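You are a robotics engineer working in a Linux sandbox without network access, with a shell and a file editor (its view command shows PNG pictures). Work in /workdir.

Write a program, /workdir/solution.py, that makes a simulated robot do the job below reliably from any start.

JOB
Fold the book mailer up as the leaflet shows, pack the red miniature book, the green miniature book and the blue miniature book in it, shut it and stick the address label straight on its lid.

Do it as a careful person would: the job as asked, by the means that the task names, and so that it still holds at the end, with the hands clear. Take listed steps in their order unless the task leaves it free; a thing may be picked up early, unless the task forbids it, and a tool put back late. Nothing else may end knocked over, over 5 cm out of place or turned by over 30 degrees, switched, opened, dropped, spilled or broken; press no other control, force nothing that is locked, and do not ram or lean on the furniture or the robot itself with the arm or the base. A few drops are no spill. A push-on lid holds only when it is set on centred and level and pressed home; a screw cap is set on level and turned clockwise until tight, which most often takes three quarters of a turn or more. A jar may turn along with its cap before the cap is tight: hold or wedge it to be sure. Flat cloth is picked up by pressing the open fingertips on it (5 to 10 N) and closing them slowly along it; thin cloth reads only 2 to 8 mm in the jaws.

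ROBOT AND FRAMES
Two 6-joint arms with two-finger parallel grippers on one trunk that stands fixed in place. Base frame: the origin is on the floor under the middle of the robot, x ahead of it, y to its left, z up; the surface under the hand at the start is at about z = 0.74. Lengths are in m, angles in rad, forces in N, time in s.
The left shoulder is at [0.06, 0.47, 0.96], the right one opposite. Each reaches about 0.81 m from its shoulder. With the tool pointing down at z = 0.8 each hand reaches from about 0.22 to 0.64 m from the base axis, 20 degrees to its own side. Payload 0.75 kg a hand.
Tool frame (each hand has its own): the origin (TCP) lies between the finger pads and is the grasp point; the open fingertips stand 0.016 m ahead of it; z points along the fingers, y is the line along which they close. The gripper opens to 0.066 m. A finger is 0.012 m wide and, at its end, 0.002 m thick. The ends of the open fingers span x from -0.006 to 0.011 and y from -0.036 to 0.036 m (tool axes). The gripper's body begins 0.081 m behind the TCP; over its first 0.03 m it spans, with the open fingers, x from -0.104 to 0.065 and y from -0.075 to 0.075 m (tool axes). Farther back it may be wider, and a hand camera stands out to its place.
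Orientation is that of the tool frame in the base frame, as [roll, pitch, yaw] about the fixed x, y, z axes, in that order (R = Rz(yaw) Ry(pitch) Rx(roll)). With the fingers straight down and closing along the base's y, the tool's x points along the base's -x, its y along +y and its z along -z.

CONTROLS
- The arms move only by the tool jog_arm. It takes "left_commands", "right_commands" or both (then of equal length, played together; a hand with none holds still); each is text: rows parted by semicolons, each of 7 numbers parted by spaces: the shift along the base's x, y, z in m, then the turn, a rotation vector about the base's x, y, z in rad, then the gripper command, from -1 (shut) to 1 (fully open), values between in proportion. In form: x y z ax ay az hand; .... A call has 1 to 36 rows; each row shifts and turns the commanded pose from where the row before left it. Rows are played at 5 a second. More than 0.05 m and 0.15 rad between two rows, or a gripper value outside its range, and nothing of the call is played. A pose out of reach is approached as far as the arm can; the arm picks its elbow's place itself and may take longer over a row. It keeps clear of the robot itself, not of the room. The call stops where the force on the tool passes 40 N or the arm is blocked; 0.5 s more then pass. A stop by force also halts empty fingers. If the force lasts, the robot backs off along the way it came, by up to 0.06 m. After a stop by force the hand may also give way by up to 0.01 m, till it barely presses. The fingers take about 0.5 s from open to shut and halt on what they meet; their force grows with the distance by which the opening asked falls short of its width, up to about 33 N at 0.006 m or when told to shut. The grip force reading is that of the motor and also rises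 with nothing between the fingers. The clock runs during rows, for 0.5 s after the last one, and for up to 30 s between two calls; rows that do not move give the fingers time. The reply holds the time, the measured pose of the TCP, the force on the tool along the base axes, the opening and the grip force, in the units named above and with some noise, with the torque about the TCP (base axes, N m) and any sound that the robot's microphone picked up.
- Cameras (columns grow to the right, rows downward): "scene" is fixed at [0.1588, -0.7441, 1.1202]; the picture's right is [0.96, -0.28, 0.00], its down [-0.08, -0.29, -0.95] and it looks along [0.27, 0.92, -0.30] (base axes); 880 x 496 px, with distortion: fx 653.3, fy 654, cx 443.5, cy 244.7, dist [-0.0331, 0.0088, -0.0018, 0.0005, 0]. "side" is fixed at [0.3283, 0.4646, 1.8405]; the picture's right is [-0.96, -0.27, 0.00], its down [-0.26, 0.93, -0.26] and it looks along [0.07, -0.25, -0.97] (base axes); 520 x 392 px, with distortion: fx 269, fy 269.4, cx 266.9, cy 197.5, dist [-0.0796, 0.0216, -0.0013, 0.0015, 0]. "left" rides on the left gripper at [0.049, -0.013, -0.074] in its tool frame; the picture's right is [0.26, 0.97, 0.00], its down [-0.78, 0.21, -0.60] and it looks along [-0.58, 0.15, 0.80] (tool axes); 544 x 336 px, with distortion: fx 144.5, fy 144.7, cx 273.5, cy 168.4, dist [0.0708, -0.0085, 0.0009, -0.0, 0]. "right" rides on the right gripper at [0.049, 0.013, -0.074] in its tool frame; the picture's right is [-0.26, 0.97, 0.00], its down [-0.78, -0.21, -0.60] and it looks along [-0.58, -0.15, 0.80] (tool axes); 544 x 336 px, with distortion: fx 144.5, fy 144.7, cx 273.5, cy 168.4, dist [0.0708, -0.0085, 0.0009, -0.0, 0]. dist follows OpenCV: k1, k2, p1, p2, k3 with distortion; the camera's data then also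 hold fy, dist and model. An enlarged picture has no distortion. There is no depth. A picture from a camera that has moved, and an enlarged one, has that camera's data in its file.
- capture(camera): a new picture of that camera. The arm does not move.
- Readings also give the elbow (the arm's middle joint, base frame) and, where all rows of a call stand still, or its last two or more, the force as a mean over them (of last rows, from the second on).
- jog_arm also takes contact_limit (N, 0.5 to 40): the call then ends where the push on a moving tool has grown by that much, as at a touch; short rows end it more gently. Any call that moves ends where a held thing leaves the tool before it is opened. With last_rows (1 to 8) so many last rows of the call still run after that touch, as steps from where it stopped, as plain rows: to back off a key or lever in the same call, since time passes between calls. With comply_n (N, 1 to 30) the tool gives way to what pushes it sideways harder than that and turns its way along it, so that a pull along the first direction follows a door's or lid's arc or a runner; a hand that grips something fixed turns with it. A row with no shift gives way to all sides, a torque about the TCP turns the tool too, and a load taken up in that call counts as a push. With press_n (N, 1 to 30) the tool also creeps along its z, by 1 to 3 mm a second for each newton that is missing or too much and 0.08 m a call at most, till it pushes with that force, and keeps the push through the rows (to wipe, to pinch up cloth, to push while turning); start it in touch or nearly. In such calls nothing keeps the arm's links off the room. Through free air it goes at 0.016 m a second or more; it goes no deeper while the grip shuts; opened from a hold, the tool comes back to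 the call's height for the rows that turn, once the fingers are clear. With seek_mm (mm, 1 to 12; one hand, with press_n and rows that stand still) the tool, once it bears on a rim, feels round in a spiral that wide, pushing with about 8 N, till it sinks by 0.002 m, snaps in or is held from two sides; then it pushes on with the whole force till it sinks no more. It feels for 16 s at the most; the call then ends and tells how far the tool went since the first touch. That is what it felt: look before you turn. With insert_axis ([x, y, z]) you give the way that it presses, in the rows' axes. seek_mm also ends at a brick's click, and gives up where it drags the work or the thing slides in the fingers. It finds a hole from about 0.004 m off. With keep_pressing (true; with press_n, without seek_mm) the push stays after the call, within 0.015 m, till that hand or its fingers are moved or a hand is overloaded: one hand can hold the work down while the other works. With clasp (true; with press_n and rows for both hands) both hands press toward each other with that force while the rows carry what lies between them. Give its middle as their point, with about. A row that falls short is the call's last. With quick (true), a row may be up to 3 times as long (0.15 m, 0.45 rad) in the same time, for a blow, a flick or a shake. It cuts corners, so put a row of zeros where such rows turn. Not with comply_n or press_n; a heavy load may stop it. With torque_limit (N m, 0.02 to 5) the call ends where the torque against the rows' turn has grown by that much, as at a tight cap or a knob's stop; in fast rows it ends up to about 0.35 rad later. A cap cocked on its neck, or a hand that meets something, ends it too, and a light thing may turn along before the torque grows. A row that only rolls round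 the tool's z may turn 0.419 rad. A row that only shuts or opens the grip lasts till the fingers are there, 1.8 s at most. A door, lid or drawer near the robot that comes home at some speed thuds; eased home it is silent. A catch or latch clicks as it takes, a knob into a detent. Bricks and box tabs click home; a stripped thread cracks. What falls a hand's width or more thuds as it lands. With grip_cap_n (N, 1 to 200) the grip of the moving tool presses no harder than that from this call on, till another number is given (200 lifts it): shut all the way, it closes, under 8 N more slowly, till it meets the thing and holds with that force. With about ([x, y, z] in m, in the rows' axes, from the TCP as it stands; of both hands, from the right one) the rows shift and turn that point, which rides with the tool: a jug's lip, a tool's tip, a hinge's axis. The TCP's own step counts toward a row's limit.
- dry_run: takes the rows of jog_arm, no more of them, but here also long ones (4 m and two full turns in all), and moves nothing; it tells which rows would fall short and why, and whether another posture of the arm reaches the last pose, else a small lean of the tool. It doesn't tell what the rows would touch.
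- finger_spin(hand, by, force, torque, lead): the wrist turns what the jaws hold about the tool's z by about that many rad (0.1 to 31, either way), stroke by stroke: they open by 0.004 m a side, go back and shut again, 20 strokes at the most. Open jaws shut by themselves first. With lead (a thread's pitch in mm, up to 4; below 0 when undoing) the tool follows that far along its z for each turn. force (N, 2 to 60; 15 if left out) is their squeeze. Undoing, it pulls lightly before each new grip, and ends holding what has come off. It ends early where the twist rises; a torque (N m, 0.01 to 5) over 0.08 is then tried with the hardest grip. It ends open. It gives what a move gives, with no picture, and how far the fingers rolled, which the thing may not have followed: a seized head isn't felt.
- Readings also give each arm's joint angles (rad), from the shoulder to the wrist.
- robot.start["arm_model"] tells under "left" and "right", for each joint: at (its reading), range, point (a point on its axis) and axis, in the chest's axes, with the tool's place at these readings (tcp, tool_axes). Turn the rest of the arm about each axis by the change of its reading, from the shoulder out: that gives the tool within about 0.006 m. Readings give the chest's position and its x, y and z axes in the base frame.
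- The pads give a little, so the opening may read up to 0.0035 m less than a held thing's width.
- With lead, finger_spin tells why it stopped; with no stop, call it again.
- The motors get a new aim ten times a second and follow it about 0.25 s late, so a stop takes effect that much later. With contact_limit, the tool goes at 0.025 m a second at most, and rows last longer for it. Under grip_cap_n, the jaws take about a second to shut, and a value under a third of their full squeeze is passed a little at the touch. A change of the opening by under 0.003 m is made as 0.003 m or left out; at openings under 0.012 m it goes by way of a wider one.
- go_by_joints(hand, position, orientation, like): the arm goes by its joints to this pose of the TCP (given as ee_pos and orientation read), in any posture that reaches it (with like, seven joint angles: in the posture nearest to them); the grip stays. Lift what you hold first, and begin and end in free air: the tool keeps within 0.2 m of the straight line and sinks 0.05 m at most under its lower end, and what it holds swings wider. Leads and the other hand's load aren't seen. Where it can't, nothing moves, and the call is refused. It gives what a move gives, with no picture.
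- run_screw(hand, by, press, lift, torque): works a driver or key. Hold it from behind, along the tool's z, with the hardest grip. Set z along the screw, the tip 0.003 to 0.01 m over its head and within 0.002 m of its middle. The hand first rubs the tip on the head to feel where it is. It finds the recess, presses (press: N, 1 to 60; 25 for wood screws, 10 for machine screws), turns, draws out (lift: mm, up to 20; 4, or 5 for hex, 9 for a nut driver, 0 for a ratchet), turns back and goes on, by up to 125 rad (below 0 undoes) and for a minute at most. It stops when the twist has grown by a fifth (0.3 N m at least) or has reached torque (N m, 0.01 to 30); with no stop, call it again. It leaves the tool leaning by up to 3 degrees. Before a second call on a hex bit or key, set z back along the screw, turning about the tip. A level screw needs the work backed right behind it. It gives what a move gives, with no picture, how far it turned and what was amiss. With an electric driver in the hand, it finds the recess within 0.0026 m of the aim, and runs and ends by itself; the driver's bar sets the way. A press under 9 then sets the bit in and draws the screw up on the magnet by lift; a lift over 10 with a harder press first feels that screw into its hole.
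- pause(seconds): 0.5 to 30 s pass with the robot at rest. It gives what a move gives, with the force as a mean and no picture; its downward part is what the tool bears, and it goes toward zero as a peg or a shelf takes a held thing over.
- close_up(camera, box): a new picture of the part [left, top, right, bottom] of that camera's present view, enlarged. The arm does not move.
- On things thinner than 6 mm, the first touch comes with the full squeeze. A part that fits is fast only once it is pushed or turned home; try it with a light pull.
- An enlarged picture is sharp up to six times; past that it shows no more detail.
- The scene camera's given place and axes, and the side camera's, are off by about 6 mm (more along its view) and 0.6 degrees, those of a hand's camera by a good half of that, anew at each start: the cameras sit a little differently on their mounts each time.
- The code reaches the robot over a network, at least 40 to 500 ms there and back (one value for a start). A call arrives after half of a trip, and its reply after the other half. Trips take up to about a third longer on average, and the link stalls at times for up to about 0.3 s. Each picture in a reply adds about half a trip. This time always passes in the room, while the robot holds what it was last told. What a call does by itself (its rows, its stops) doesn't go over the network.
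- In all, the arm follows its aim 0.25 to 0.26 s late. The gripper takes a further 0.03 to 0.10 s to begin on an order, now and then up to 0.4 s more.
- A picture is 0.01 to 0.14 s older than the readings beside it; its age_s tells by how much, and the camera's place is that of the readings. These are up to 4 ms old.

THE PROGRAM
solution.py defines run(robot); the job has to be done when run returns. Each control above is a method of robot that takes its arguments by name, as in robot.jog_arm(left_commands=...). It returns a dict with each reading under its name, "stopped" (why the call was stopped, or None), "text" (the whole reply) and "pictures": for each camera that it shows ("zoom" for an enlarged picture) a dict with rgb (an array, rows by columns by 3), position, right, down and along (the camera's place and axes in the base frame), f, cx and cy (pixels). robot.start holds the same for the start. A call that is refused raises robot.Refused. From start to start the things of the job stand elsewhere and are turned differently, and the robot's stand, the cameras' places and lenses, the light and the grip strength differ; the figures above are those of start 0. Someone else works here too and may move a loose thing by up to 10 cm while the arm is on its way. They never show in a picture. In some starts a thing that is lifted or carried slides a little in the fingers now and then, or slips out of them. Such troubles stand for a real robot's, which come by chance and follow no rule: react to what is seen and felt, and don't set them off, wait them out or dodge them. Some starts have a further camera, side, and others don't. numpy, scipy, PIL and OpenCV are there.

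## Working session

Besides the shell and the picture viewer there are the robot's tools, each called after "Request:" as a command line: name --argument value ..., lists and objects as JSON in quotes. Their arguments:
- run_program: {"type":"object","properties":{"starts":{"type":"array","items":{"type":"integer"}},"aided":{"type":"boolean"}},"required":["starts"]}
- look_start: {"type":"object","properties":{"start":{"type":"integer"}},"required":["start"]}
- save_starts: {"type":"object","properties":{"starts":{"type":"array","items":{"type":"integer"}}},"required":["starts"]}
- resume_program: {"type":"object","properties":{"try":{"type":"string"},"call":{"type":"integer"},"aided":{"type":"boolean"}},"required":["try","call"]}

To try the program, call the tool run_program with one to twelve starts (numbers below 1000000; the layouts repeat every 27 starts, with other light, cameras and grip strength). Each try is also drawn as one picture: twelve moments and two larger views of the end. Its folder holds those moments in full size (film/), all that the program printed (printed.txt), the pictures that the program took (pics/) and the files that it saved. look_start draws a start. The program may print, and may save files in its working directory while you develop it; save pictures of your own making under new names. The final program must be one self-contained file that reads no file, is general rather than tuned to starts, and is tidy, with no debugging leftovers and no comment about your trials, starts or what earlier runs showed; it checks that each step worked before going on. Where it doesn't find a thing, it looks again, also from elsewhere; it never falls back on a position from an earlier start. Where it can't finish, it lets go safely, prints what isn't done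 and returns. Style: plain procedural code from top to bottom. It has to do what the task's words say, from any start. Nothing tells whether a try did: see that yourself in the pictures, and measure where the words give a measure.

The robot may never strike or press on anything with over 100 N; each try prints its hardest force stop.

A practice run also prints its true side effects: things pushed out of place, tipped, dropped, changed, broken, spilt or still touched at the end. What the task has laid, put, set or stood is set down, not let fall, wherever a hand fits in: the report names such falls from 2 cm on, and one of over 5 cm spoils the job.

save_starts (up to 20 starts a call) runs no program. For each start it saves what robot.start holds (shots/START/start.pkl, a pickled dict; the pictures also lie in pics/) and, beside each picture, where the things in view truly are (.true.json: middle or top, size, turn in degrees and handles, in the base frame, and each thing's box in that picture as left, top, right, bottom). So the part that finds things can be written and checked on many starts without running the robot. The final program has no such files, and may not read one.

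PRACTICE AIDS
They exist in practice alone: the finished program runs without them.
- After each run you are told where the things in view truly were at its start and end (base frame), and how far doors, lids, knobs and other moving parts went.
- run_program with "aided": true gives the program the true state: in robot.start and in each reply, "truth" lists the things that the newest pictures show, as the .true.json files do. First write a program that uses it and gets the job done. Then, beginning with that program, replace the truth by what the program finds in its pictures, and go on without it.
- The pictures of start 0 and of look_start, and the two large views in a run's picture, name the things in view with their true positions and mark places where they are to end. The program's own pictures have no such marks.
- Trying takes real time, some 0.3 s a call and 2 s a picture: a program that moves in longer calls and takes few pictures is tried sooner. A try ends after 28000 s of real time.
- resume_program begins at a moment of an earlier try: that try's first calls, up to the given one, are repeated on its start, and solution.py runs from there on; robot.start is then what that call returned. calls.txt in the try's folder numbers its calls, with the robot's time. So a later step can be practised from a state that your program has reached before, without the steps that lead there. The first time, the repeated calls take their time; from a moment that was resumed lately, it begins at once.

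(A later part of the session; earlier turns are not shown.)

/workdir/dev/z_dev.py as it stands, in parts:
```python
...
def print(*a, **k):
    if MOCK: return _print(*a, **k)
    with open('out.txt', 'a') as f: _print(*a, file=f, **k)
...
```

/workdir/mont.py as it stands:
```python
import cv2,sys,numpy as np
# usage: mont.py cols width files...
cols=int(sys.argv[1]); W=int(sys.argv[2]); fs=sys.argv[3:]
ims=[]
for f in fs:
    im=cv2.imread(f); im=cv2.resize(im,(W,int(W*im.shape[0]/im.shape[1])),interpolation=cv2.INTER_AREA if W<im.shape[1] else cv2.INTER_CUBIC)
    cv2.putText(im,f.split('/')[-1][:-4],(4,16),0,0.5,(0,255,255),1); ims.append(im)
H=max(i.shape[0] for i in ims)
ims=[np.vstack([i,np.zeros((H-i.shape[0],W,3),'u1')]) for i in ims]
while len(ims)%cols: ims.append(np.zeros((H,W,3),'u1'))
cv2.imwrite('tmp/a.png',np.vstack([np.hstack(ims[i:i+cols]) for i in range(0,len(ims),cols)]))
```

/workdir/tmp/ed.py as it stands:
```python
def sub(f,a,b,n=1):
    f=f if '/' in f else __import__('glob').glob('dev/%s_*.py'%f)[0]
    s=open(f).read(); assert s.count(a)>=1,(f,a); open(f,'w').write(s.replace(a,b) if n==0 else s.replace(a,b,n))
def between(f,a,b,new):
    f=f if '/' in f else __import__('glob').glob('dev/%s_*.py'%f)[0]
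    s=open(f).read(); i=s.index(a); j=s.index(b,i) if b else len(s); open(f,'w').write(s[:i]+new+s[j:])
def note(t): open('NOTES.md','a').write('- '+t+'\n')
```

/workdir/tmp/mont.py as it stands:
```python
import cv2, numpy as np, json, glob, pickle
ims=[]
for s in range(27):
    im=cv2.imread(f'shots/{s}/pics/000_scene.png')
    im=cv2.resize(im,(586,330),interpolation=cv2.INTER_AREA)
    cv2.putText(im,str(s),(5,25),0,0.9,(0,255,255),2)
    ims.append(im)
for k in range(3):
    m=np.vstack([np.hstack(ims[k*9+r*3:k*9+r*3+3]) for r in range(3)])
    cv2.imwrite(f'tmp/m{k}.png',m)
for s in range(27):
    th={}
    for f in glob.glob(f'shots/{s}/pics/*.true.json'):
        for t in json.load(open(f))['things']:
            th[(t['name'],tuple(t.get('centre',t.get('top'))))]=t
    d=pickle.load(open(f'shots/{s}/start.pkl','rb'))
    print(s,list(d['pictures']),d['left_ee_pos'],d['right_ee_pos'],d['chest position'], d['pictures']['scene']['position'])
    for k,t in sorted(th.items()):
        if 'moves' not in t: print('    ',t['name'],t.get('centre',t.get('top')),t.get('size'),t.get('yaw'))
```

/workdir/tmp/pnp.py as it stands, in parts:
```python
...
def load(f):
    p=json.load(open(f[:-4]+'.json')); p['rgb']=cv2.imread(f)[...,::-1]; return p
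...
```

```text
truly, at the end (base frame, m): book mailer middle [0.369, 0.092, 0.741], turned -91.0 degrees; miniature book middle [0.366, 0.035, 0.751], turned -93.0 degrees; book mailer inside top [0.373, 0.092, 0.743], turned -91.0 degrees; miniature book middle [0.377, 0.144, 0.751], turned -94.0 degrees; miniature book middle [0.369, 0.089, 0.751], turned -93.0 degrees; address label middle [0.368, 0.084, 0.804], turned -90.0 degrees; book mailer left wall top middle [0.37, 0.192, 0.804], turned to 94.5 degrees (shut 90.0, open 0.0); book mailer right wall top middle [0.367, -0.008, 0.804], turned to 94.5 degrees (shut 90.0, open 0.0); book mailer left outer wall middle [0.37, 0.195, 0.773], turned to 89.6 degrees (shut 90.0, open 0.0); book mailer left lid wing middle [0.372, 0.184, 0.779], turned to 89.2 degrees (shut 90.0, open 0.0); book mailer left front ear middle [0.341, 0.193, 0.772], turned to 89.5 degrees (shut 90.0, open 0.0); book mailer left inner wall middle [0.37, 0.188, 0.773], turned to 84.8 degrees (shut 90.0, open 0.0); book mailer right outer wall middle [0.367, -0.012, 0.773], turned to 89.6 degrees (shut 90.0, open 0.0); book mailer left back ear middle [0.399, 0.192, 0.771], turned to 89.5 degrees (shut 90.0, open 0.0); book mailer right lid wing middle [0.369, 0.0, 0.779], turned to 89.1 degrees (shut 90.0, open 0.0); book mailer right front ear middle [0.338, -0.008, 0.772], turned to 89.5 degrees (shut 90.0, open 0.0)
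truly, parts that move: book mailer right outer wall turns from 90 (shut) to 0 (open) degrees: -0 at the start, -0.6 to 90.5 on the way, 89.6 at the end; book mailer right back ear turns from 90 (shut) to 0 (open) degrees: 0 at the start, -62.1 to 172 on the way, 89.5 at the end; book mailer right wall top turns from 90 (shut) to 0 (open) degrees: -0 at the start, -0.4 to 98.9 on the way, 94.5 at the end; book mailer right front ear turns from 90 (shut) to 0 (open) degrees: -0 at the start, -74.7 to 172 on the way, 89.5 at the end; book mailer back wall turns from 90 (shut) to 0 (open) degrees: -0 at the start, -0 to 92.6 on the way, 91.2 at the end; book mailer front wall turns from 90 (shut) to 0 (open) degrees: 0 at the start, 0 to 160.1 on the way, 89.2 at the end; book mailer right inner wall turns from 90 (shut) to 0 (open) degrees: -0 at the start, -0 to 112.5 on the way, 84.8 at the end; book mailer right lid wing turns from 90 (shut) to 0 (open) degrees: 0 at the start, -15.4 to 172 on the way, 89.1 at the end
raise the back wall
raise the front wall
fold the left back ear in
fold the left front ear in
raise the left wall
roll the left wall in
bend the right wing back
fold the right back ear in
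fold the right front ear in
raise the right wall
roll the right wall in
pack the red book
pack the green book
pack the blue book
fold the left wing in
fold the right wing in
shut the lid
stick the label on
done: the mailer is folded, packed, shut and labelled

start 205: the program ran to its end; ended at 1133 s after 626 calls; force stops 0; side effects: none; picture: runs/146_start205/film.png
truly, at the start (base frame, m): book mailer middle [0.322, -0.029, 0.741], turned -100.0 degrees; miniature book middle [0.626, 0.434, 0.76], turned 101.0 degrees; book mailer inside top [0.326, -0.03, 0.743], turned -100.0 degrees; miniature book middle [0.521, 0.408, 0.76], turned 104.0 degrees; miniature book middle [0.416, 0.382, 0.76], turned 107.0 degrees; address label middle [0.321, -0.351, 0.815], turned -95.0 degrees; book mailer back wall middle [0.404, -0.044, 0.741], turned to -0.0 degrees (shut 90.0, open 0.0); book mailer front wall middle [0.241, -0.014, 0.741], turned to 0.0 degrees (shut 90.0, open 0.0); book mailer right back ear middle [0.38, -0.164, 0.741], turned to 0.0 degrees (shut 90.0, open 0.0); book mailer right outer wall middle [0.298, -0.162, 0.741], turned to -0.0 degrees (shut 90.0, open 0.0); book mailer lid middle [0.484, -0.059, 0.741], turned to -0.0 degrees (shut 90.0, open 0.0); book mailer left back ear middle [0.424, 0.077, 0.741], turned to 0.0 degrees (shut 90.0, open 0.0); book mailer left outer wall middle [0.346, 0.104, 0.741], turned to -0.0 degrees (shut 90.0, open 0.0); book mailer right front ear middle [0.22, -0.135, 0.741], turned to -0.0 degrees (shut 90.0, open 0.0); book mailer right wall top middle [0.291, -0.196, 0.741], turned to -0.0 degrees (shut 90.0, open 0.0); book mailer left inner wall middle [0.359, 0.171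, 0.741], turned to -0.0 degrees (shut 90.0, open 0.0)
truly, at the end (base frame, m): book mailer middle [0.378, 0.08, 0.741], turned -89.0 degrees; miniature book middle [0.381, 0.022, 0.751], turned 91.0 degrees; book mailer inside top [0.382, 0.08, 0.743], turned -89.0 degrees; miniature book middle [0.383, 0.133, 0.751], turned -93.0 degrees; miniature book middle [0.379, 0.076, 0.751], turned -90.0 degrees; address label middle [0.376, 0.072, 0.804], turned -89.0 degrees; book mailer left wall top middle [0.376, 0.18, 0.805], turned to 82.1 degrees (shut 90.0, open 0.0); book mailer right wall top middle [0.381, -0.02, 0.804], turned to 92.9 degrees (shut 90.0, open 0.0); book mailer left outer wall middle [0.376, 0.183, 0.773], turned to 89.6 degrees (shut 90.0, open 0.0); book mailer left lid wing middle [0.377, 0.172, 0.779], turned to 89.1 degrees (shut 90.0, open 0.0); book mailer left front ear middle [0.346, 0.179, 0.772], turned to 89.5 degrees (shut 90.0, open 0.0); book mailer left inner wall middle [0.376, 0.176, 0.775], turned to 97.2 degrees (shut 90.0, open 0.0); book mailer right outer wall middle [0.381, -0.024, 0.773], turned to 89.6 degrees (shut 90.0, open 0.0); book mailer left back ear middle [0.404, 0.181, 0.771], turned to 89.5 degrees (shut 90.0, open 0.0); book mailer right lid wing middle [0.382, -0.012, 0.779], turned to 89.3 degrees (shut 90.0, open 0.0); book mailer right front ear middle [0.351, -0.021, 0.772], turned to 90.0 degrees (shut 90.0, open 0.0)
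truly, parts that move: book mailer back wall turns from 90 (shut) to 0 (open) degrees: -0 at the start, -0 to 92.7 on the way, 91.2 at the end; book mailer front wall turns from 90 (shut) to 0 (open) degrees: 0 at the start, 0 to 160.5 on the way, 89.2 at the end; book mailer right back ear turns from 90 (shut) to 0 (open) degrees: 0 at the start, -69 to 172 on the way, 90.1 at the end; book mailer right outer wall turns from 90 (shut) to 0 (open) degrees: -0 at the start, -0.3 to 90.4 on the way, 89.6 at the end; book mailer lid turns from 90 (shut) to 0 (open) degrees: -0 at the start, -18.1 to 91.5 on the way, 91.5 at the end; book mailer left back ear turns from 90 (shut) to 0 (open) degrees: 0 at the start, -69 to 172 on the way, 89.5 at the end; book mailer left outer wall turns from 90 (shut) to 0 (open) degrees: -0 at the start, -0.8 to 90.5 on the way, 89.6 at the end; book mailer right front ear turns from 90 (shut) to 0 (open) degrees: -0 at the start, -76 to 172 on the way, 90 at the end
raise the back wall
raise the front wall
bend the left wing back
fold the left back ear in
fold the left front ear in
raise the left wall
roll the left wall in
fold the right back ear in
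fold the right front ear in
raise the right wall
roll the right wall in
pack the red book
pack the green book
pack the blue book
fold the left wing in
fold the right wing in
shut the lid
stick the label on
done: the mailer is folded, packed, shut and labelled

start 206: the program ran to its end; ended at 1373 s after 674 calls; force stops 0; side effects: none; picture: runs/146_start206/film.png
truly, at the start (base frame, m): book mailer middle [0.374, 0.081, 0.741], turned -115.0 degrees; miniature book middle [0.492, 0.409, 0.76], turned -76.0 degrees; book mailer inside top [0.378, 0.079, 0.743], turned -115.0 degrees; miniature book middle [0.595, 0.441, 0.76], turned -73.0 degrees; miniature book middle [0.699, 0.472, 0.76], turned -70.0 degrees; address label middle [0.364, -0.325, 0.815], turned -111.0 degrees; book mailer right outer wall middle [0.317, -0.042, 0.741], turned to -0.0 degrees (shut 90.0, open 0.0); book mailer right front ear middle [0.249, 0.004, 0.741], turned to -0.0 degrees (shut 90.0, open 0.0); book mailer right wall top middle [0.303, -0.074, 0.741], turned to -0.0 degrees (shut 90.0, open 0.0); book mailer right inner wall middle [0.289, -0.104, 0.741], turned to -0.0 degrees (shut 90.0, open 0.0); book mailer right back ear middle [0.397, -0.065, 0.741], turned to 0.0 degrees (shut 90.0, open 0.0); book mailer front wall middle [0.299, 0.115, 0.741], turned to 0.0 degrees (shut 90.0, open 0.0); book mailer back wall middle [0.45, 0.046, 0.741], turned to -0.0 degrees (shut 90.0, open 0.0); book mailer left inner wall middle [0.459, 0.266, 0.741], turned to -0.0 degrees (shut 90.0, open 0.0); book board middle [0.595, 0.441, 0.746], turned -73.0 degrees; book mailer right lid wing middle [0.475, -0.093, 0.741], turned to 0.0 degrees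 (shut 90.0, open 0.0)
truly, at the end (base frame, m): book mailer middle [0.363, 0.102, 0.741], turned -90.0 degrees; miniature book middle [0.365, 0.043, 0.751], turned 91.0 degrees; book mailer inside top [0.367, 0.102, 0.743], turned -90.0 degrees; miniature book middle [0.369, 0.154, 0.751], turned -90.0 degrees; miniature book middle [0.363, 0.1, 0.751], turned -90.0 degrees; address label middle [0.363, 0.094, 0.804], turned -94.0 degrees; book mailer left wall top middle [0.363, 0.202, 0.805], turned to 80.6 degrees (shut 90.0, open 0.0); book mailer right wall top middle [0.362, 0.001, 0.804], turned to 94.1 degrees (shut 90.0, open 0.0); book mailer left outer wall middle [0.363, 0.205, 0.773], turned to 89.6 degrees (shut 90.0, open 0.0); book mailer left lid wing middle [0.364, 0.194, 0.779], turned to 89.1 degrees (shut 90.0, open 0.0); book mailer left front ear middle [0.334, 0.202, 0.772], turned to 89.5 degrees (shut 90.0, open 0.0); book mailer left inner wall middle [0.363, 0.198, 0.775], turned to 98.7 degrees (shut 90.0, open 0.0); book mailer right outer wall middle [0.362, -0.002, 0.773], turned to 89.6 degrees (shut 90.0, open 0.0); book mailer right lid wing middle [0.364, 0.009, 0.779], turned to 89.1 degrees (shut 90.0, open 0.0); book mailer right front ear middle [0.333, 0.002, 0.772], turned to 89.8 degrees (shut 90.0, open 0.0); book mailer right inner wall middle [0.362, 0.005, 0.773], turned to 85.2 degrees (shut 90.0, open 0.0)
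truly, parts that move: book mailer right outer wall turns from 90 (shut) to 0 (open) degrees: -0 at the start, -0 to 90.5 on the way, 89.6 at the end; book mailer right front ear turns from 90 (shut) to 0 (open) degrees: -0 at the start, -77.6 to 172 on the way, 89.8 at the end; book mailer right wall top turns from 90 (shut) to 0 (open) degrees: -0 at the start, -0 to 98.9 on the way, 94.1 at the end; book mailer right inner wall turns from 90 (shut) to 0 (open) degrees: -0 at the start, -0 to 113.9 on the way, 85.2 at the end; book mailer right back ear turns from 90 (shut) to 0 (open) degrees: 0 at the start, -71.2 to 172 on the way, 89.8 at the end; book mailer front wall turns from 90 (shut) to 0 (open) degrees: 0 at the start, 0 to 161 on the way, 89.2 at the end; book mailer back wall turns from 90 (shut) to 0 (open) degrees: -0 at the start, -0 to 92.7 on the way, 91.2 at the end; book mailer left inner wall turns from 90 (shut) to 0 (open) degrees: -0 at the start, -0 to 110.8 on the way, 98.7 at the end
raise the back wall
raise the front wall
bend the left wing back
fold the left back ear in
fold the left front ear in
raise the left wall
roll the left wall in
fold the right back ear in
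fold the right front ear in
raise the right wall
roll the right wall in
pack the red book
pack the green book
pack the blue book
fold the left wing in
fold the right wing in
shut the lid
stick the label on
done: the mailer is folded, packed, shut and labelled

start 207: the program ran to its end; ended at 1241 s after 645 calls; force stops 0; side effects: none; picture: runs/146_start207/film.png
truly, at the start (base frame, m): book mailer middle [0.32, 0.06, 0.741], turned -105.0 degrees; miniature book middle [0.51, 0.371, 0.76], turned 23.0 degrees; book mailer inside top [0.323, 0.059, 0.743], turned -105.0 degrees; miniature book middle [0.464, 0.469, 0.76], turned 26.0 degrees; miniature book middle [0.417, 0.566, 0.76], turned 29.0 degrees; address label middle [0.4, -0.301, 0.815], turned -83.0 degrees; book mailer left inner wall middle [0.373, 0.257, 0.741], turned to -0.0 degrees (shut 90.0, open 0.0); book mailer left wall top middle [0.364, 0.224, 0.741], turned to -0.0 degrees (shut 90.0, open 0.0); book mailer left front ear middle [0.273, 0.2, 0.741], turned to -0.0 degrees (shut 90.0, open 0.0); book mailer left outer wall middle [0.355, 0.19, 0.741], turned to -0.0 degrees (shut 90.0, open 0.0); book board middle [0.464, 0.469, 0.746], turned 26.0 degrees; book mailer right outer wall middle [0.284, -0.07, 0.741], turned to -0.0 degrees (shut 90.0, open 0.0); book mailer right front ear middle [0.209, -0.037, 0.741], turned to -0.0 degrees (shut 90.0, open 0.0); book mailer front wall middle [0.24, 0.082, 0.741], turned to 0.0 degrees (shut 90.0, open 0.0); book mailer left back ear middle [0.431, 0.157, 0.741], turned to 0.0 degrees (shut 90.0, open 0.0); book mailer right wall top middle [0.275, -0.104, 0.741], turned to -0.0 degrees (shut 90.0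, open 0.0)
truly, at the end (base frame, m): book mailer middle [0.356, 0.093, 0.741], turned -89.0 degrees; miniature book middle [0.36, 0.037, 0.751], turned -88.0 degrees; book mailer inside top [0.36, 0.093, 0.743], turned -89.0 degrees; miniature book middle [0.364, 0.149, 0.751], turned -92.0 degrees; miniature book middle [0.359, 0.092, 0.751], turned -88.0 degrees; address label middle [0.357, 0.085, 0.804], turned -88.0 degrees; book mailer left wall top middle [0.354, 0.193, 0.804], turned to 94.4 degrees (shut 90.0, open 0.0); book mailer right wall top middle [0.359, -0.007, 0.804], turned to 94.3 degrees (shut 90.0, open 0.0); book mailer left outer wall middle [0.354, 0.197, 0.773], turned to 89.6 degrees (shut 90.0, open 0.0); book mailer left lid wing middle [0.356, 0.186, 0.779], turned to 89.0 degrees (shut 90.0, open 0.0); book mailer left front ear middle [0.325, 0.193, 0.772], turned to 89.5 degrees (shut 90.0, open 0.0); book mailer left inner wall middle [0.354, 0.19, 0.773], turned to 84.9 degrees (shut 90.0, open 0.0); book mailer right outer wall middle [0.359, -0.01, 0.773], turned to 89.6 degrees (shut 90.0, open 0.0); book mailer right lid wing middle [0.36, 0.001, 0.779], turned to 89.1 degrees (shut 90.0, open 0.0); book mailer right front ear middle [0.329, -0.008, 0.772], turned to 89.4 degrees (shut 90.0, open 0.0); book mailer left back ear middle [0.383, 0.194, 0.771], turned to 89.5 degrees (shut 90.0, open 0.0)
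truly, parts that move: book mailer left inner wall turns from 90 (shut) to 0 (open) degrees: -0 at the start, -0 to 109.6 on the way, 84.9 at the end; book mailer left wall top turns from 90 (shut) to 0 (open) degrees: -0 at the start, -0 to 99.1 on the way, 94.4 at the end; book mailer left front ear turns from 90 (shut) to 0 (open) degrees: -0 at the start, -74.8 to 172 on the way, 89.5 at the end; book mailer left outer wall turns from 90 (shut) to 0 (open) degrees: -0 at the start, -0 to 90.5 on the way, 89.6 at the end; book mailer right outer wall turns from 90 (shut) to 0 (open) degrees: -0 at the start, -0 to 90.5 on the way, 89.6 at the end; book mailer right front ear turns from 90 (shut) to 0 (open) degrees: -0 at the start, -74.8 to 172 on the way, 89.4 at the end; book mailer front wall turns from 90 (shut) to 0 (open) degrees: 0 at the start, 0 to 160.2 on the way, 89.2 at the end; book mailer left back ear turns from 90 (shut) to 0 (open) degrees: 0 at the start, -74.6 to 172 on the way, 89.5 at the end
raise the back wall
raise the front wall
fold the left back ear in
fold the left front ear in
raise the left wall
roll the left wall in
bend the right wing back
fold the right back ear in
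fold the right front ear in
raise the right wall
roll the right wall in
pack the red book
pack the green book
pack the blue book
fold the left wing in
fold the right wing in
shut the lid
stick the label on
done: the mailer is folded, packed, shut and labelled

start 208: the program ran to its end; ended at 1077 s after 660 calls; force stops 0; side effects: none; picture: runs/146_start208/film.png
truly, at the start (base frame, m): book mailer middle [0.349, 0.08, 0.741], turned -112.0 degrees; miniature book middle [0.409, 0.384, 0.76], turned -82.0 degrees; book mailer inside top [0.353, 0.079, 0.743], turned -112.0 degrees; miniature book middle [0.514, 0.405, 0.76], turned -79.0 degrees; miniature book middle [0.62, 0.426, 0.76], turned -76.0 degrees; address label middle [0.338, -0.321, 0.815], turned -102.0 degrees; book mailer right back ear middle [0.378, -0.064, 0.741], turned to 0.0 degrees (shut 90.0, open 0.0); book mailer right outer wall middle [0.298, -0.045, 0.741], turned to -0.0 degrees (shut 90.0, open 0.0); book mailer right wall top middle [0.284, -0.077, 0.741], turned to -0.0 degrees (shut 90.0, open 0.0); book mailer back wall middle [0.426, 0.049, 0.741], turned to -0.0 degrees (shut 90.0, open 0.0); book mailer right inner wall middle [0.272, -0.109, 0.741], turned to -0.0 degrees (shut 90.0, open 0.0); book mailer right lid wing middle [0.457, -0.089, 0.741], turned to 0.0 degrees (shut 90.0, open 0.0); book mailer right front ear middle [0.227, -0.002, 0.741], turned to -0.0 degrees (shut 90.0, open 0.0); book mailer lid middle [0.501, 0.018, 0.741], turned to -0.0 degrees (shut 90.0, open 0.0); book mailer front wall middle [0.272, 0.111, 0.741], turned to 0.0 degrees (shut 90.0, open 0.0); book mailer left front ear middle [0.32, 0.224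, 0.741], turned to -0.0 degrees (shut 90.0, open 0.0)
truly, at the end (base frame, m): book mailer middle [0.421, 0.069, 0.741], turned -89.0 degrees; book mailer inside top [0.425, 0.069, 0.743], turned -89.0 degrees; miniature book middle [0.425, 0.122, 0.751], turned 91.0 degrees; miniature book middle [0.423, 0.068, 0.751], turned -89.0 degrees; address label middle [0.421, 0.058, 0.804], turned -86.0 degrees; book mailer left wall top middle [0.419, 0.17, 0.804], turned to 94.6 degrees (shut 90.0, open 0.0); book mailer right wall top middle [0.423, -0.031, 0.804], turned to 94.3 degrees (shut 90.0, open 0.0); book mailer left outer wall middle [0.419, 0.173, 0.773], turned to 89.6 degrees (shut 90.0, open 0.0); book mailer left lid wing middle [0.42, 0.162, 0.779], turned to 89.6 degrees (shut 90.0, open 0.0); book mailer left front ear middle [0.39, 0.169, 0.772], turned to 89.5 degrees (shut 90.0, open 0.0); book mailer left inner wall middle [0.419, 0.166, 0.773], turned to 84.8 degrees (shut 90.0, open 0.0); book mailer right outer wall middle [0.424, -0.034, 0.773], turned to 89.6 degrees (shut 90.0, open 0.0); book mailer right lid wing middle [0.425, -0.023, 0.779], turned to 89.0 degrees (shut 90.0, open 0.0); book mailer left back ear middle [0.447, 0.17, 0.771], turned to 89.5 degrees (shut 90.0, open 0.0); book mailer right front ear middle [0.394, -0.031, 0.772], turned to 89.5 degrees (shut 90.0, open 0.0); book mailer right inner wall middle [0.423, -0.027, 0.773], turned to 85.0 degrees (shut 90.0, open 0.0)
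truly, parts that move: book mailer right back ear turns from 90 (shut) to 0 (open) degrees: 0 at the start, -60.8 to 172 on the way, 89.5 at the end; book mailer right outer wall turns from 90 (shut) to 0 (open) degrees: -0 at the start, -0.7 to 90.5 on the way, 89.6 at the end; book mailer right wall top turns from 90 (shut) to 0 (open) degrees: -0 at the start, -0.4 to 98.9 on the way, 94.3 at the end; book mailer back wall turns from 90 (shut) to 0 (open) degrees: -0 at the start, -0 to 92.9 on the way, 91.2 at the end; book mailer right inner wall turns from 90 (shut) to 0 (open) degrees: -0 at the start, -0 to 119.8 on the way, 85 at the end; book mailer right lid wing turns from 90 (shut) to 0 (open) degrees: 0 at the start, -15.5 to 172 on the way, 89 at the end; book mailer right front ear turns from 90 (shut) to 0 (open) degrees: -0 at the start, -75.2 to 172 on the way, 89.5 at the end; book mailer lid turns from 90 (shut) to 0 (open) degrees: -0 at the start, -15.1 to 91.5 on the way, 91.5 at the end
raise the back wall
raise the front wall
fold the left back ear in
fold the left front ear in
raise the left wall
roll the left wall in
bend the right wing back
fold the right back ear in
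fold the right front ear in
raise the right wall
roll the right wall in
pack the red book
pack the green book
pack the blue book
fold the left wing in
fold the right wing in
shut the lid
stick the label on
done: the mailer is folded, packed, shut and labelled
```

```bash
cd /workdir && python3 - <<'E'
exec(open('tmp/ed.py').read())
note('run146 (tidy UNAIDED 197-208): 12/12 report done, label yaw -4..+3; 201 red slip; 202 needless open_lid + 40N stop. solution.py = this build. to verify: 199/208 third book')
E
sed -n 137,198p dev/m_shut.py; sed -n 1,84p dev/y_run.py; grep -n -i "stop" runs/146_start202/calls.txt | cut -c1-160 | head; tail -3 runs/146_start202/calls.txt | cut -c1-160
```

```text
    ahead = creep(hand, [lid_pinched(hand, lid) for lid in (20, 30, 38, 45, 50, 55, 60, 66, 72)], ahead)
    print('   led in', tip(hand) - tip_of(hand, lid_pinched(hand, 72)), ahead / MM)  # DEV
    opening = [over_lid(hand, *x) for x in [(73, 37, 33, 21, 2), (75, 44, 33, 13, 2), (76, 44, 33, 12, 2), (77, 54, 32, 8, 2)]]
    press(hand, *[(p + ahead * part, *rest) for (p, *rest), part in zip(opening, (0.8, 0.5, 0.3, 0))], spin=0.25)
    press_lid(hand)


def lid_stances(hand):
    holder = OTHER[hand]
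    return label_stances('right') + [(each, round_wing(each, d, 44)) for each in HANDS for d in (40, 85)] + [
        (holder, on_wall(holder, 66)), (holder, on_wall(holder, 95))] + [
        (hand, round_tuck(hand, *x)) for x in [(0, 0, 36, 80), (-6, 53), (-12, 106), (0, 53, 30, 80)]] + [(hand, target) for target in (
            drawn_back(over_tuck(hand, 25), 15), lid_pinched(hand, 50), lid_pinched(hand, 75), over_lid(hand, 90, 66, 28, 6))]


def close_lid():
    """Square the wings, fold the tuck and shut the lid, while one hand holds the mailer down."""
    hand = bring(lid_stances, HANDS)
    holder = OTHER[hand]
    park(*HANDS)
    set_wing(holder)
    press_wall(holder)
    if 'tuck' not in S['swept']:
        crease_tuck(hand)
    set_wing(hand)
    S['pressed']['lid'] = 0
    shut_lid(hand)
    let_go(holder, 0, 50)
    unload(hand, rise=50)
    park(*HANDS)
    locate('lid')


def under_tuck(hand, lid, u=74):
    return pose(hand, on_top('tuck', lid, fold('tuck'), u, 20, -8) - 9 * UP, UNDER, 66, LOWER)


def open_stances(hand):
    return [(OTHER[hand], on_wall(OTHER[hand], height)) for height in (66, 95)] + [
        (hand, under_tuck(hand, *x)) for x in [(fold('lid') + 4, 115), (fold('lid'),), (-25,), (35, 115)]]


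def open_lid():
    """Lift a half-shut lid by its tuck and bend it back, so that it stands up again."""
    hand = bring(open_stances, HANDS)
    park(*HANDS)
    press_wall(OTHER[hand])
    go({hand: under_tuck(hand, fold('lid') + 4, 115)}, True)
    confirm()
    lid = fold('lid') + 4
    move(hand, under_tuck(hand, lid, 115), *[under_tuck(hand, angle) for angle in np.linspace(lid, -25, 10)], speed=0.06)
    move(hand, *[under_tuck(hand, angle) for angle in (-10, 5, 20, 30)], under_tuck(hand, 30, 115), speed=0.06)
    expect({'lid': 0})
    let_go(OTHER[hand], 0, 50)
    park(*HANDS)
    locate('lid')


def home_stances(hand):
    return [(hand, over_lid(hand, lid, 66, 30, 6)) for lid in (55, 90)]




# ---------------------------------------------------------------- the job

TRIES = 5
NEAREST_WALL = 0.62


def next_step():
    """What is to be done next, by how the mailer was last seen: a name, a function and its arguments."""
    if not any(fold(hand + part) > 25 for hand in HANDS for part in (' back ear', ' front ear', ' outer')):
        if fold('back') < 22:
            return 'raise the back wall', raise_back
        if fold('front') < 60:
            return 'raise the front wall', raise_front
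        if fold('back') < 58 or S['pressed']['back'] < 3 and not back_creased():
            return 'crease the back wall', crease_back
    for hand in HANDS:
        if wall_closed(hand):
            continue
        if S['pressed'][hand] or fold(hand + ' outer') > 40 or fold(hand + ' inner') > 35:
            return 'roll the %s wall in' % hand, roll_flap, hand
        if -6 < fold(hand + ' wing') < 30:
            return 'bend the %s wing back' % hand, bend_wing, hand
        for wall in ('back', 'front'):
            if fold('%s %s ear' % (hand, wall)) < 78:
                return 'fold the %s %s ear in' % (hand, wall), fold_ear, hand, wall
        return 'raise the %s wall' % hand, raise_flap, hand
    for colour in COLOURS:
        if colour not in S['packed']:
            return 'pack the %s book' % colour, pack_book, colour
    if fold('lid') < 18:
        for hand in HANDS:
            if fold(hand + ' wing') < 80:
                return 'fold the %s wing in' % hand, fold_wing, hand
        return 'shut the lid', close_lid
    if fold('lid') < 60:
        return 'open the half-shut lid', open_lid
    if not lid_shut():
        return 'press the lid home', press_home
    if not S['labelled']:
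        return 'stick the label on', stick_label
    return None


def put_back(hand):
    """Set what a hand carries down where it was taken from."""
    if hand in S['held']:
        p, R, gap, _ = S['held'].pop(hand)
        P, Q = aimed(hand)[:2]
        move(hand, (np.r_[P[:2], max(P[2], TABLE + 0.11)], Q, gap, FREE), speed=0.06)
        go({hand: (p + 45 * MM * UP, R)})
        press(hand, (p, R, gap, FREE))


def back_off(hand):
    """From wherever a hand is: set its load down, open it a little if it pinches, draw it back, and wait beside the mailer."""
    pinching = jaws(hand) > 1.2 and S['grip'][hand] < (jaws(hand) + 2) * MM or hand in S['held']
    gap = min(jaws(hand) + 22, OPEN / MM) if pinching else S['grip'][hand] / MM
    for action in (lambda: put_back(hand), lambda: let_go(hand, gap, 0), lambda: limit_grip(hand, FULL_GRIP), lambda: withdraw(hand, 60),
                   lambda: S['load'].update({hand: NO_LOAD}), lambda: S['pinch'].pop(hand, None), lambda: park(hand)):
        try:
            action()
        except (Trouble, S['robot'].Refused) as trouble:
            print('the %s hand, backing off: %s' % (hand, trouble))


def stand_back():
    """Take both hands off the work, the one that holds it down last."""
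    for hand in sorted(HANDS, key=lambda hand: (hand in S['pinch'], np.linalg.norm(S['push'][hand]))):
        if np.linalg.norm(parked(hand)[0] - aimed(hand)[0]) > 25 * MM:
            back_off(hand)


def look_afresh():
    """Find the mailer's place and every crease that may have changed, from higher up and with all cameras if need be."""
    sides = [hand + part for hand in HANDS if not wall_closed(hand) for part in (' outer', ' back ear', ' front ear')]
    loose = ['base'] + ['back', 'front'] * (len(sides) == 6) + (sides or ['lid', 'left wing', 'right wing'])
    for height in (230, 200):
        try:
            return locate(*loose)
        except Trouble:
            go({hand: pose(hand, (230, -20, height), pointing(180, 15), 66) for hand in HANDS})
            S['box'], S['folds'] = search_mailer(views_of(S['lens']), S['box'], S['folds'], loose)[:2]
719 1284.2 s jog_arm
720 1284.3 s close_up
721 1284.6 s close_up
```

View /workdir/runs/146_start202/film.png

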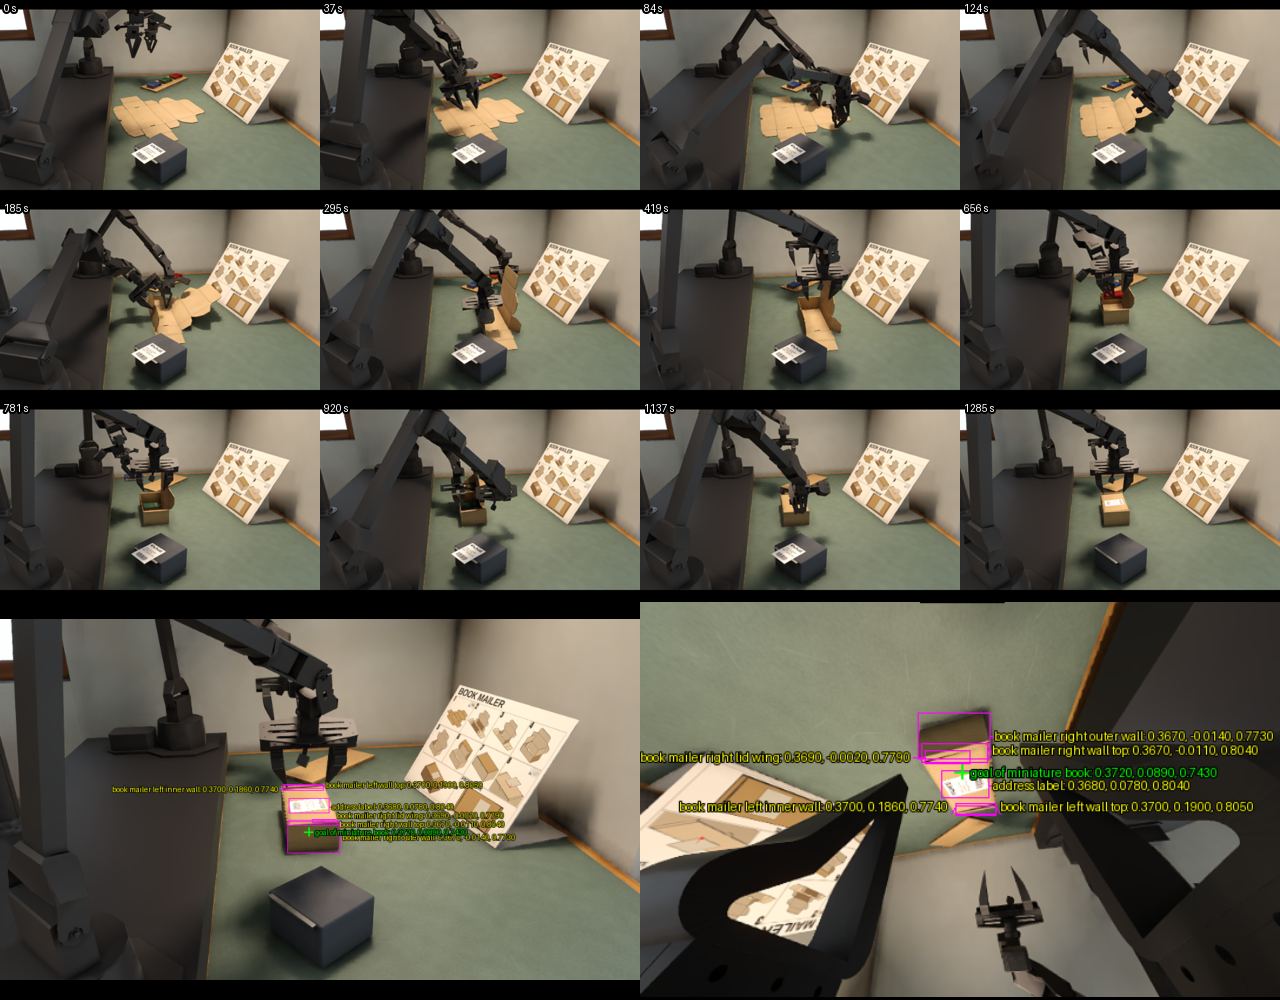

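```bash
cd /workdir && awk '$2>1050 && $2<1180 && $4!="jog_arm"' runs/146_start202/calls.txt | tr '\n' ';'; echo; ls runs/146_start202/pics | grep png | tail -32 | tr '\n' ' '; python3 - <<'E'
import json,glob
for r in ('199','208'):
    out=[]
    for f in sorted(glob.glob('runs/146_start%s/pics/*_left.json'%r)):
        d=json.load(open(f)); n=int(f.split('/')[-1][:3])
        if n>480: out.append((n,[round(x,2) for x in d['position']]))
    print('\n',r,out)
E
grep -n "def lid_shut" -A4 dev/*.py
```

```text
604 1055.7 s close_up;605 1055.9 s capture;610 1070.9 s close_up;611 1071.1 s capture;615 1078.8 s close_up;616 1079.1 s capture;625 1096.5 s close_up;626 1096.8 s capture;649 1132.2 s close_up;650 1132.5 s close_up;655 1140.7 s close_up;656 1141.0 s close_up;664 1152.4 s close_up;665 1152.6 s capture;672 1172.2 s close_up;673 1172.4 s close_up;675 1177.7 s capture;
638_zoom.png 639_zoom.png 649_zoom.png 650_right.png 659_zoom.png 660_right.png 665_zoom.png 666_right.png 671_zoom.png 672_right.png 681_zoom.png 682_right.png 705_zoom.png 706_zoom.png 712_zoom.png 713_zoom.png 721_zoom.png 722_right.png 729_zoom.png 730_zoom.png 732_right.png 745_zoom.png 746_right.png 749_left.png 760_zoom.png 761_zoom.png 762_left.png 775_zoom.png 776_zoom.png 777_left.png 779_zoom.png 780_zoom.png 
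 199 [(491, [0.38, 0.12, 0.94]), (501, [0.36, 0.12, 0.94]), (504, [0.36, 0.12, 0.94]), (506, [0.36, 0.09, 0.94]), (508, [0.36, 0.09, 0.94]), (516, [0.35, 0.09, 0.94]), (518, [0.35, 0.09, 0.94]), (520, [0.35, 0.13, 0.94]), (522, [0.35, 0.13, 0.94]), (530, [0.36, 0.14, 0.94]), (532, [0.36, 0.14, 0.94]), (547, [0.45, 0.36, 0.91]), (562, [0.31, 0.08, 0.93]), (570, [0.31, 0.08, 0.87]), (679, [0.38, 0.13, 1.0]), (698, [0.38, 0.11, 0.98]), (713, [0.38, 0.12, 0.97])]

 208 [(491, [0.44, 0.08, 0.94]), (501, [0.41, 0.07, 0.94]), (503, [0.41, 0.07, 0.94]), (505, [0.41, 0.05, 0.95]), (507, [0.41, 0.05, 0.95]), (515, [0.42, 0.05, 0.95]), (517, [0.42, 0.05, 0.95]), (519, [0.42, 0.09, 0.95]), (521, [0.42, 0.09, 0.95]), (529, [0.42, 0.09, 0.94]), (531, [0.42, 0.09, 0.94]), (546, [0.51, 0.33, 0.91]), (562, [0.37, 0.04, 0.93]), (570, [0.37, 0.04, 0.87]), (680, [0.44, 0.09, 1.0]), (697, [0.44, 0.07, 0.98]), (712, [0.44, 0.07, 0.98])]
dev/m_shut.py:113:def lid_shut():
dev/m_shut.py-114-    return fold('lid') >= (84 if S['pressed']['lid'] < 2 else 79)
dev/m_shut.py-115-
dev/m_shut.py-116-
dev/m_shut.py-117-def press_lid(hand):
```

```bash
cd /workdir && python3 mont.py 4 360 $(for n in 705_zoom 706_zoom 712_zoom 721_zoom 722_right 729_zoom; do echo runs/146_start202/pics/${n}.png; done) runs/146_start199/pics/532_left.png runs/146_start208/pics/531_left.png
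```

```text
(no output)
```

View /workdir/tmp/a.png

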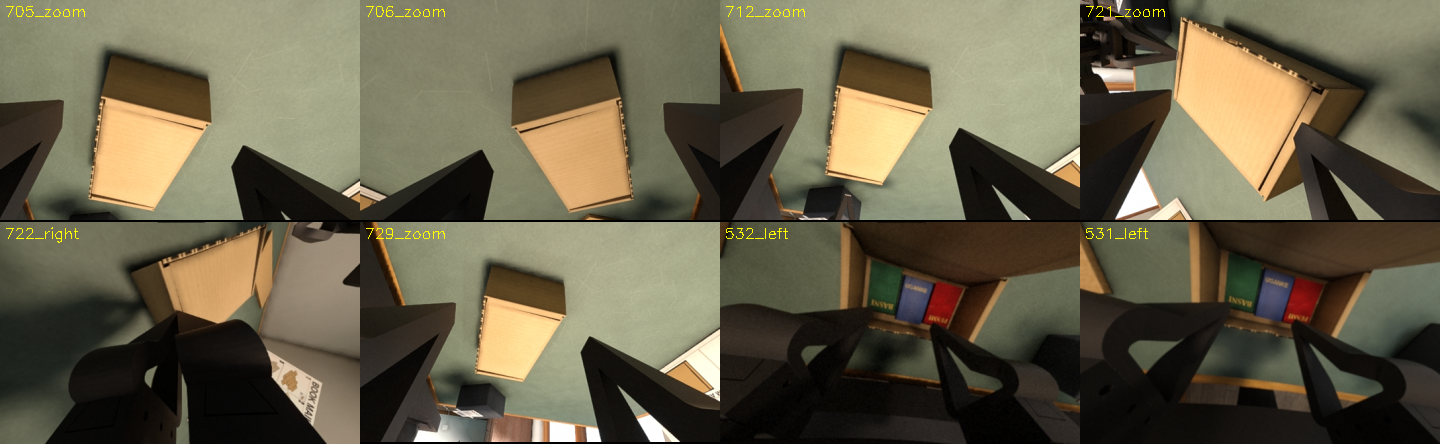

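```bash
cd /workdir && python3 - <<'E'
exec(open('tmp/ed.py').read())
note('run146 verified 12/12 (199/208 all books inside by pics); 202: shut lid misread as half-shut (harmless)')
E
grep -n "^def best_fit" -A24 dev/*.py | cut -d- -f3- ; grep -n "^def locate" -A32 dev/[a-y]*.py | cut -d- -f3-; grep -n "^def fit_mailer" -A45 dev/*.py | cut -d- -f3-; grep -n "^def scan" -A22 dev/*.py | cut -d- -f3-
```

```text
dev/g_find.py:198:def best_fit(views, place, folds, loose, untouched, held):
    """The mailer's fit; one that the robot has not moved is taken to be in place unless it fits clearly better elsewhere."""
    staying = fit_in_place(views, place, folds, loose) if untouched else None
    if untouched and held:
        return staying
    fit = fit_mailer(views, place, folds, loose)
    if not (agrees(fit, 0.45) and fit[2] >= 30 or held):
        fit = max(fit, search_mailer(views, place, folds, loose), key=lambda fit: likeness(views, *fit[:2]))
    return staying if untouched and (distance(place, fit[0]) < 8 * MM or fit[2] * fit[3] < 1.3 * staying[2] * staying[3]) else fit
dev/i_place.py:26:def locate(*loose, untouched=False):
    """Look at the mailer with the hands' cameras; the named creases may stand anywhere. Returns how far it has moved."""
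    for hand in filter(wall_closed, HANDS):
        expect({hand + ' outer': 89, hand + ' top': 90, hand + ' inner': 90, 'back': 90, 'front': 90})
    views, before = views_of(HANDS), S['box']
    held = bool(S['pinch']) or any(S['push'][hand].any() for hand in HANDS)
    sure = held or untouched and distance(before, S['doubted']) < 8 * MM
    fit = best_fit(views, before, S['folds'], loose, untouched, sure)
    report(views, loose, fit)  # DEV
    if not (agrees(fit, 0.28) or sure and untouched):
        raise Trouble('the mailer does not look as expected')
    S['box'], S['folds'] = fit[:2]
    return distance(before, S['box'])


def confirm(*loose):
    """Look again just before touching the mailer. A doubt is not raised twice where a look from afar has settled it."""
    place = S['box']
    try:
        if locate(*loose, untouched=True) > 20 * MM:
            raise Trouble('the mailer has been moved')
    except Trouble:
        S['doubted'] = place
        raise


def parked(hand, place=None):
    for u, v in [(205, -20), (205, -60), (235, -80), (260, -120), (300, -150)]:
        target = pose(hand, (u, v, 185), pointing(180, 23, 0), 66, place=place)
        if ease(hand, *target[:2]) > 0:
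            break
    return target

dev/g_find.py:164:def fit_mailer(views, place, folds, loose):
    """Place and folds that match the pictures, starting from a guess; also how many outline points agree, and their share."""
    place = shift_search(views, place, folds, (12, 6, 3))[0]
    if loose:
        place = edge_fit(views, place, folds, (), (10, 6, 4))[0]
    for _ in range(2):
        before = folds
        for name in loose:
            folds = fold_search(views, place, folds, name)
        if all(abs(folds[name] - before.get(name, 0)) < 10 for name in loose):
            break
        place = edge_fit(views, shift_search(views, place, folds, (6, 3))[0], folds, (), (8, 5))[0]
    return edge_fit(views, place, folds, loose, (10, 7, 5, 4, 3))


def fit_in_place(views, place, folds, loose):
    """The fit for a mailer that has stayed where it was."""
    for name in loose:
        folds = fold_search(views, place, folds, name)
    return edge_fit(views, place, folds, loose, (10, 7, 5, 4, 3), 2 * MM)


def search_mailer(views, place, folds, loose):
    """The best fit from guesses all round a place."""
    steps = np.arange(-0.125, 0.13, 0.025)
    guesses = place + np.stack(np.meshgrid(steps, steps, np.radians([-22, 0, 22])), -1).reshape(-1, 3)
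    best = np.argsort([-likeness(views, guess, folds, False) for guess in guesses])[:3]
    return max((fit_mailer(views, guess, folds, loose) for guess in guesses[best]), key=lambda fit: likeness(views, *fit[:2]))


def agrees(fit, share):
    return fit[2] >= 15 and fit[3] >= share


def best_fit(views, place, folds, loose, untouched, held):
    """The mailer's fit; one that the robot has not moved is taken to be in place unless it fits clearly better elsewhere."""
    staying = fit_in_place(views, place, folds, loose) if untouched else None
    if untouched and held:
        return staying
    fit = fit_mailer(views, place, folds, loose)
    if not (agrees(fit, 0.45) and fit[2] >= 30 or held):
        fit = max(fit, search_mailer(views, place, folds, loose), key=lambda fit: likeness(views, *fit[:2]))
    return staying if untouched and (distance(place, fit[0]) < 8 * MM or fit[2] * fit[3] < 1.3 * staying[2] * staying[3]) else fit
```

```bash
cd /workdir && sed -n '/^def fold_search/,/^def fit_mailer/p' dev/g_find.py | head -40; sed -n '/^def likeness/,/^$/p' dev/g_find.py; sed -n '/^def shift_search/,/^$/p' dev/g_find.py; grep -h "~ [0-9]* close_lid m" runs/1{16,18,26,35}_*/out.txt | awk '{print $4,$5,$6,$7}' | tr '\n' ';'
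```

```text
def fold_search(views, place, folds, name):
    """The folds with one crease set to the angle that matches the pictures best; a slight doubt keeps what was expected."""
    angles = np.arange(*fold_range(name), 4.0)
    tries = [{name: angle} for angle in angles]
    if name == 'lid' and 'tuck' in S['swept']:
        tries = [{name: angle, 'tuck': TUCK_REST} for angle in angles] + [{name: angle, 'tuck': 176 - angle} for angle in angles[angles > 58]]
    if name.endswith('outer'):
        top, inner = name.replace('outer', 'top'), name.replace('outer', 'inner')
        tries += [{name: a, top: b, inner: c} for a, b, c in [(0, 0, 0), (90, 90, 90)] + [
            (a, b, c) for a in range(25, 90, 8) for b, c in ((10, 0), (30, 0), (45, 10), (40, 25), (50, 45))]]

    def merit(trial):
        change = sum(abs(angle - folds.get(crease, 0.0)) for crease, angle in trial.items())
        return likeness(views, place, {**folds, **trial}) - min(12, change / 3)

    return {**folds, **max([{name: folds.get(name, 0.0)}] + tries, key=merit)}


def edge_fit(views, place, folds, loose, spans, within=20 * MM):
    """Draw the mailer's edges onto those of the pictures: place, folds, and how much of its outline was found there."""
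    spread = np.r_[within, within, 8 * within, [np.radians(15 if name in loose else 0.01 if name == 'base' else FOLD_SPREAD) for name in NAMES],
                   np.concatenate([VIEW_SPREAD * view['doubt'] for view in views])]
    start = np.r_[place, np.radians([folds.get(name, 0.0) for name in NAMES]), np.zeros(6 * len(views))]
    x, count = start.copy(), 3 + len(NAMES)
    for span in spans:
        frames = placed_frames(x[:3], dict(zip(NAMES, np.degrees(x[3:count]))))
        hinges = (frames[0] @ np.array([panel['axis'] for panel in PANELS.values()])[..., None])[..., 0]
        pivots = (frames[0] @ np.array([panel['pivot'] for panel in PANELS.values()])[..., None])[..., 0] + frames[1]
        parts = []
        for k, view in enumerate(views):
            own = slice(count + 6 * k, count + 6 * k + 6)
            pic, p, R = view['pic'], view['p'] + x[own][:3], turn(x[own][3:]) @ view['R']
            points, panels, xy, across, outline = seen_edges({**view, 'p': p, 'R': R}, frames)
            reach = int(np.ceil(span * view['grain'] / 2))
            light = edge_profile(pic['light'], xy, across, reach + 0.5)
            card = edge_profile(pic['card'], xy, across, reach + 3)
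            step = np.nan_to_num(np.abs(light[:, 2:] - light[:, :-2]) * 100 * (np.minimum(card[:, 12:], card[:, :-12]) > -0.3))
            near = np.exp(-0.5 * np.linspace(-1, 1, step.shape[1]) ** 2)
            miss, strength = strongest(np.where(outline[:, None], outline_drop(pic, xy, across, reach), step) * near, reach)
            told = outline & (np.abs(card[:, [2 * reach, 2 * reach + 12]]).min(1) > 0.3)
def likeness(views, place, folds, edges=True):
    """How well the mailer so placed and folded covers card and no table, with its edges on those of the pictures."""
    frames, score = placed_frames(place, folds), 0.0
    for view in views:
        covered = cast(frames, view['p'], view['rays'] @ view['R'].T)[0] < view['arms']
        card = view['card'][covered]
        score += np.minimum(card, 0.6 * card).sum() * 49 / (2 * view['grain']) ** 2
        if edges:
            _, _, x, across, _ = seen_edges(view, frames)
            a, b, c = [sample(image, x, np.nan) for image in view['tensor']]
            strength = a * across[:, 0] ** 2 + 2 * b * across[:, 0] * across[:, 1] + c * across[:, 1] ** 2
            score += np.nansum(2 * strength / (strength + a + c - strength + 0.5) - 0.8)
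    return score

def shift_search(views, place, folds, steps):
    """Shift and turn the mailer while that makes it match the pictures better; place and score."""
    best = likeness(views, place, folds, False)
    for step in steps:
        moves = [sign * step * MM * np.array(way) for way in ((1, 0, 0), (0, 1, 0), (0, 0, 8)) for sign in (1, -1)]
        for _ in range(8):
            scores = [likeness(views, place + m, folds, False) for m in moves]
            if max(scores) <= best + 1:
                break
            best, place = max(scores), place + moves[np.argmax(scores)]
    return place, best

m[0,-3,0] n289 s0.62 L86;m[0,-1,0] n328 s0.67 L85;m[1,0,0] n385 s0.73 L85;m[1,-1,0] n426 s0.76 L85;m[3,-4,2] n411 s0.74 L85;m[-1,-5,2] n409 s0.76 L86;m[-1,0,2] n437 s0.81 L85;m[-1,-1,2] n423 s0.76 L85;m[1,-1,0] n393 s0.75 L86;m[-1,-4,1] n399 s0.74 L85;m[1,-3,1] n421 s0.76 L86;m[1,0,0] n329 s0.72 L85;m[0,-4,2] n364 s0.74 L85;m[0,-2,1] n394 s0.80 L85;m[0,-1,0] n432 s0.82 L85;m[0,0,-1] n384 s0.72 L86;m[0,-2,0] n400 s0.80 L85;m[1,-2,0] n421 s0.76 L85;m[0,-2,0] n387 s0.73 L85;m[0,-2,0] n109 s0.64 L37;m[1,0,0] n408 s0.77 L85;m[0,1,0] n394 s0.78 L85;m[1,-2,0] n326 s0.70 L86;m[0,-1,0] n314 s0.66 L86;m[1,-1,0] n409 s0.82 L85;m[-2,-10,5] n430 s0.79 L85;m[-2,-1,2] n363 s0.67 L85;m[1,-1,2] n444 s0.75 L86;m[-1,-7,2] n320 s0.68 L86;m[0,0,0] n445 s0.78 L85;m[0,0,0] n295 s0.73 L86;m[1,-2,0] n416 s0.80 L85;m[0,-2,1] n416 s0.80 L85;m[1,-3,1] n469 s0.81 L85;m[1,-2,1] n390 s0.78 L85;m[2,-1,0] n347 s0.69 L86;m[0,1,0] n356 s0.65 L86;m[0,-2,0] n428 s0.81 L85;m[0,-3,0] n359 s0.67 L86;m[0,1,0] n317 s0.73 L86;m[0,-4,1] n386 s0.75 L85;m[-2,-1,1] n328 s0.72 L85;m[0,-2,0] n340 s0.61 L86;m[1,-2,0] n335 s0.72 L86;
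```

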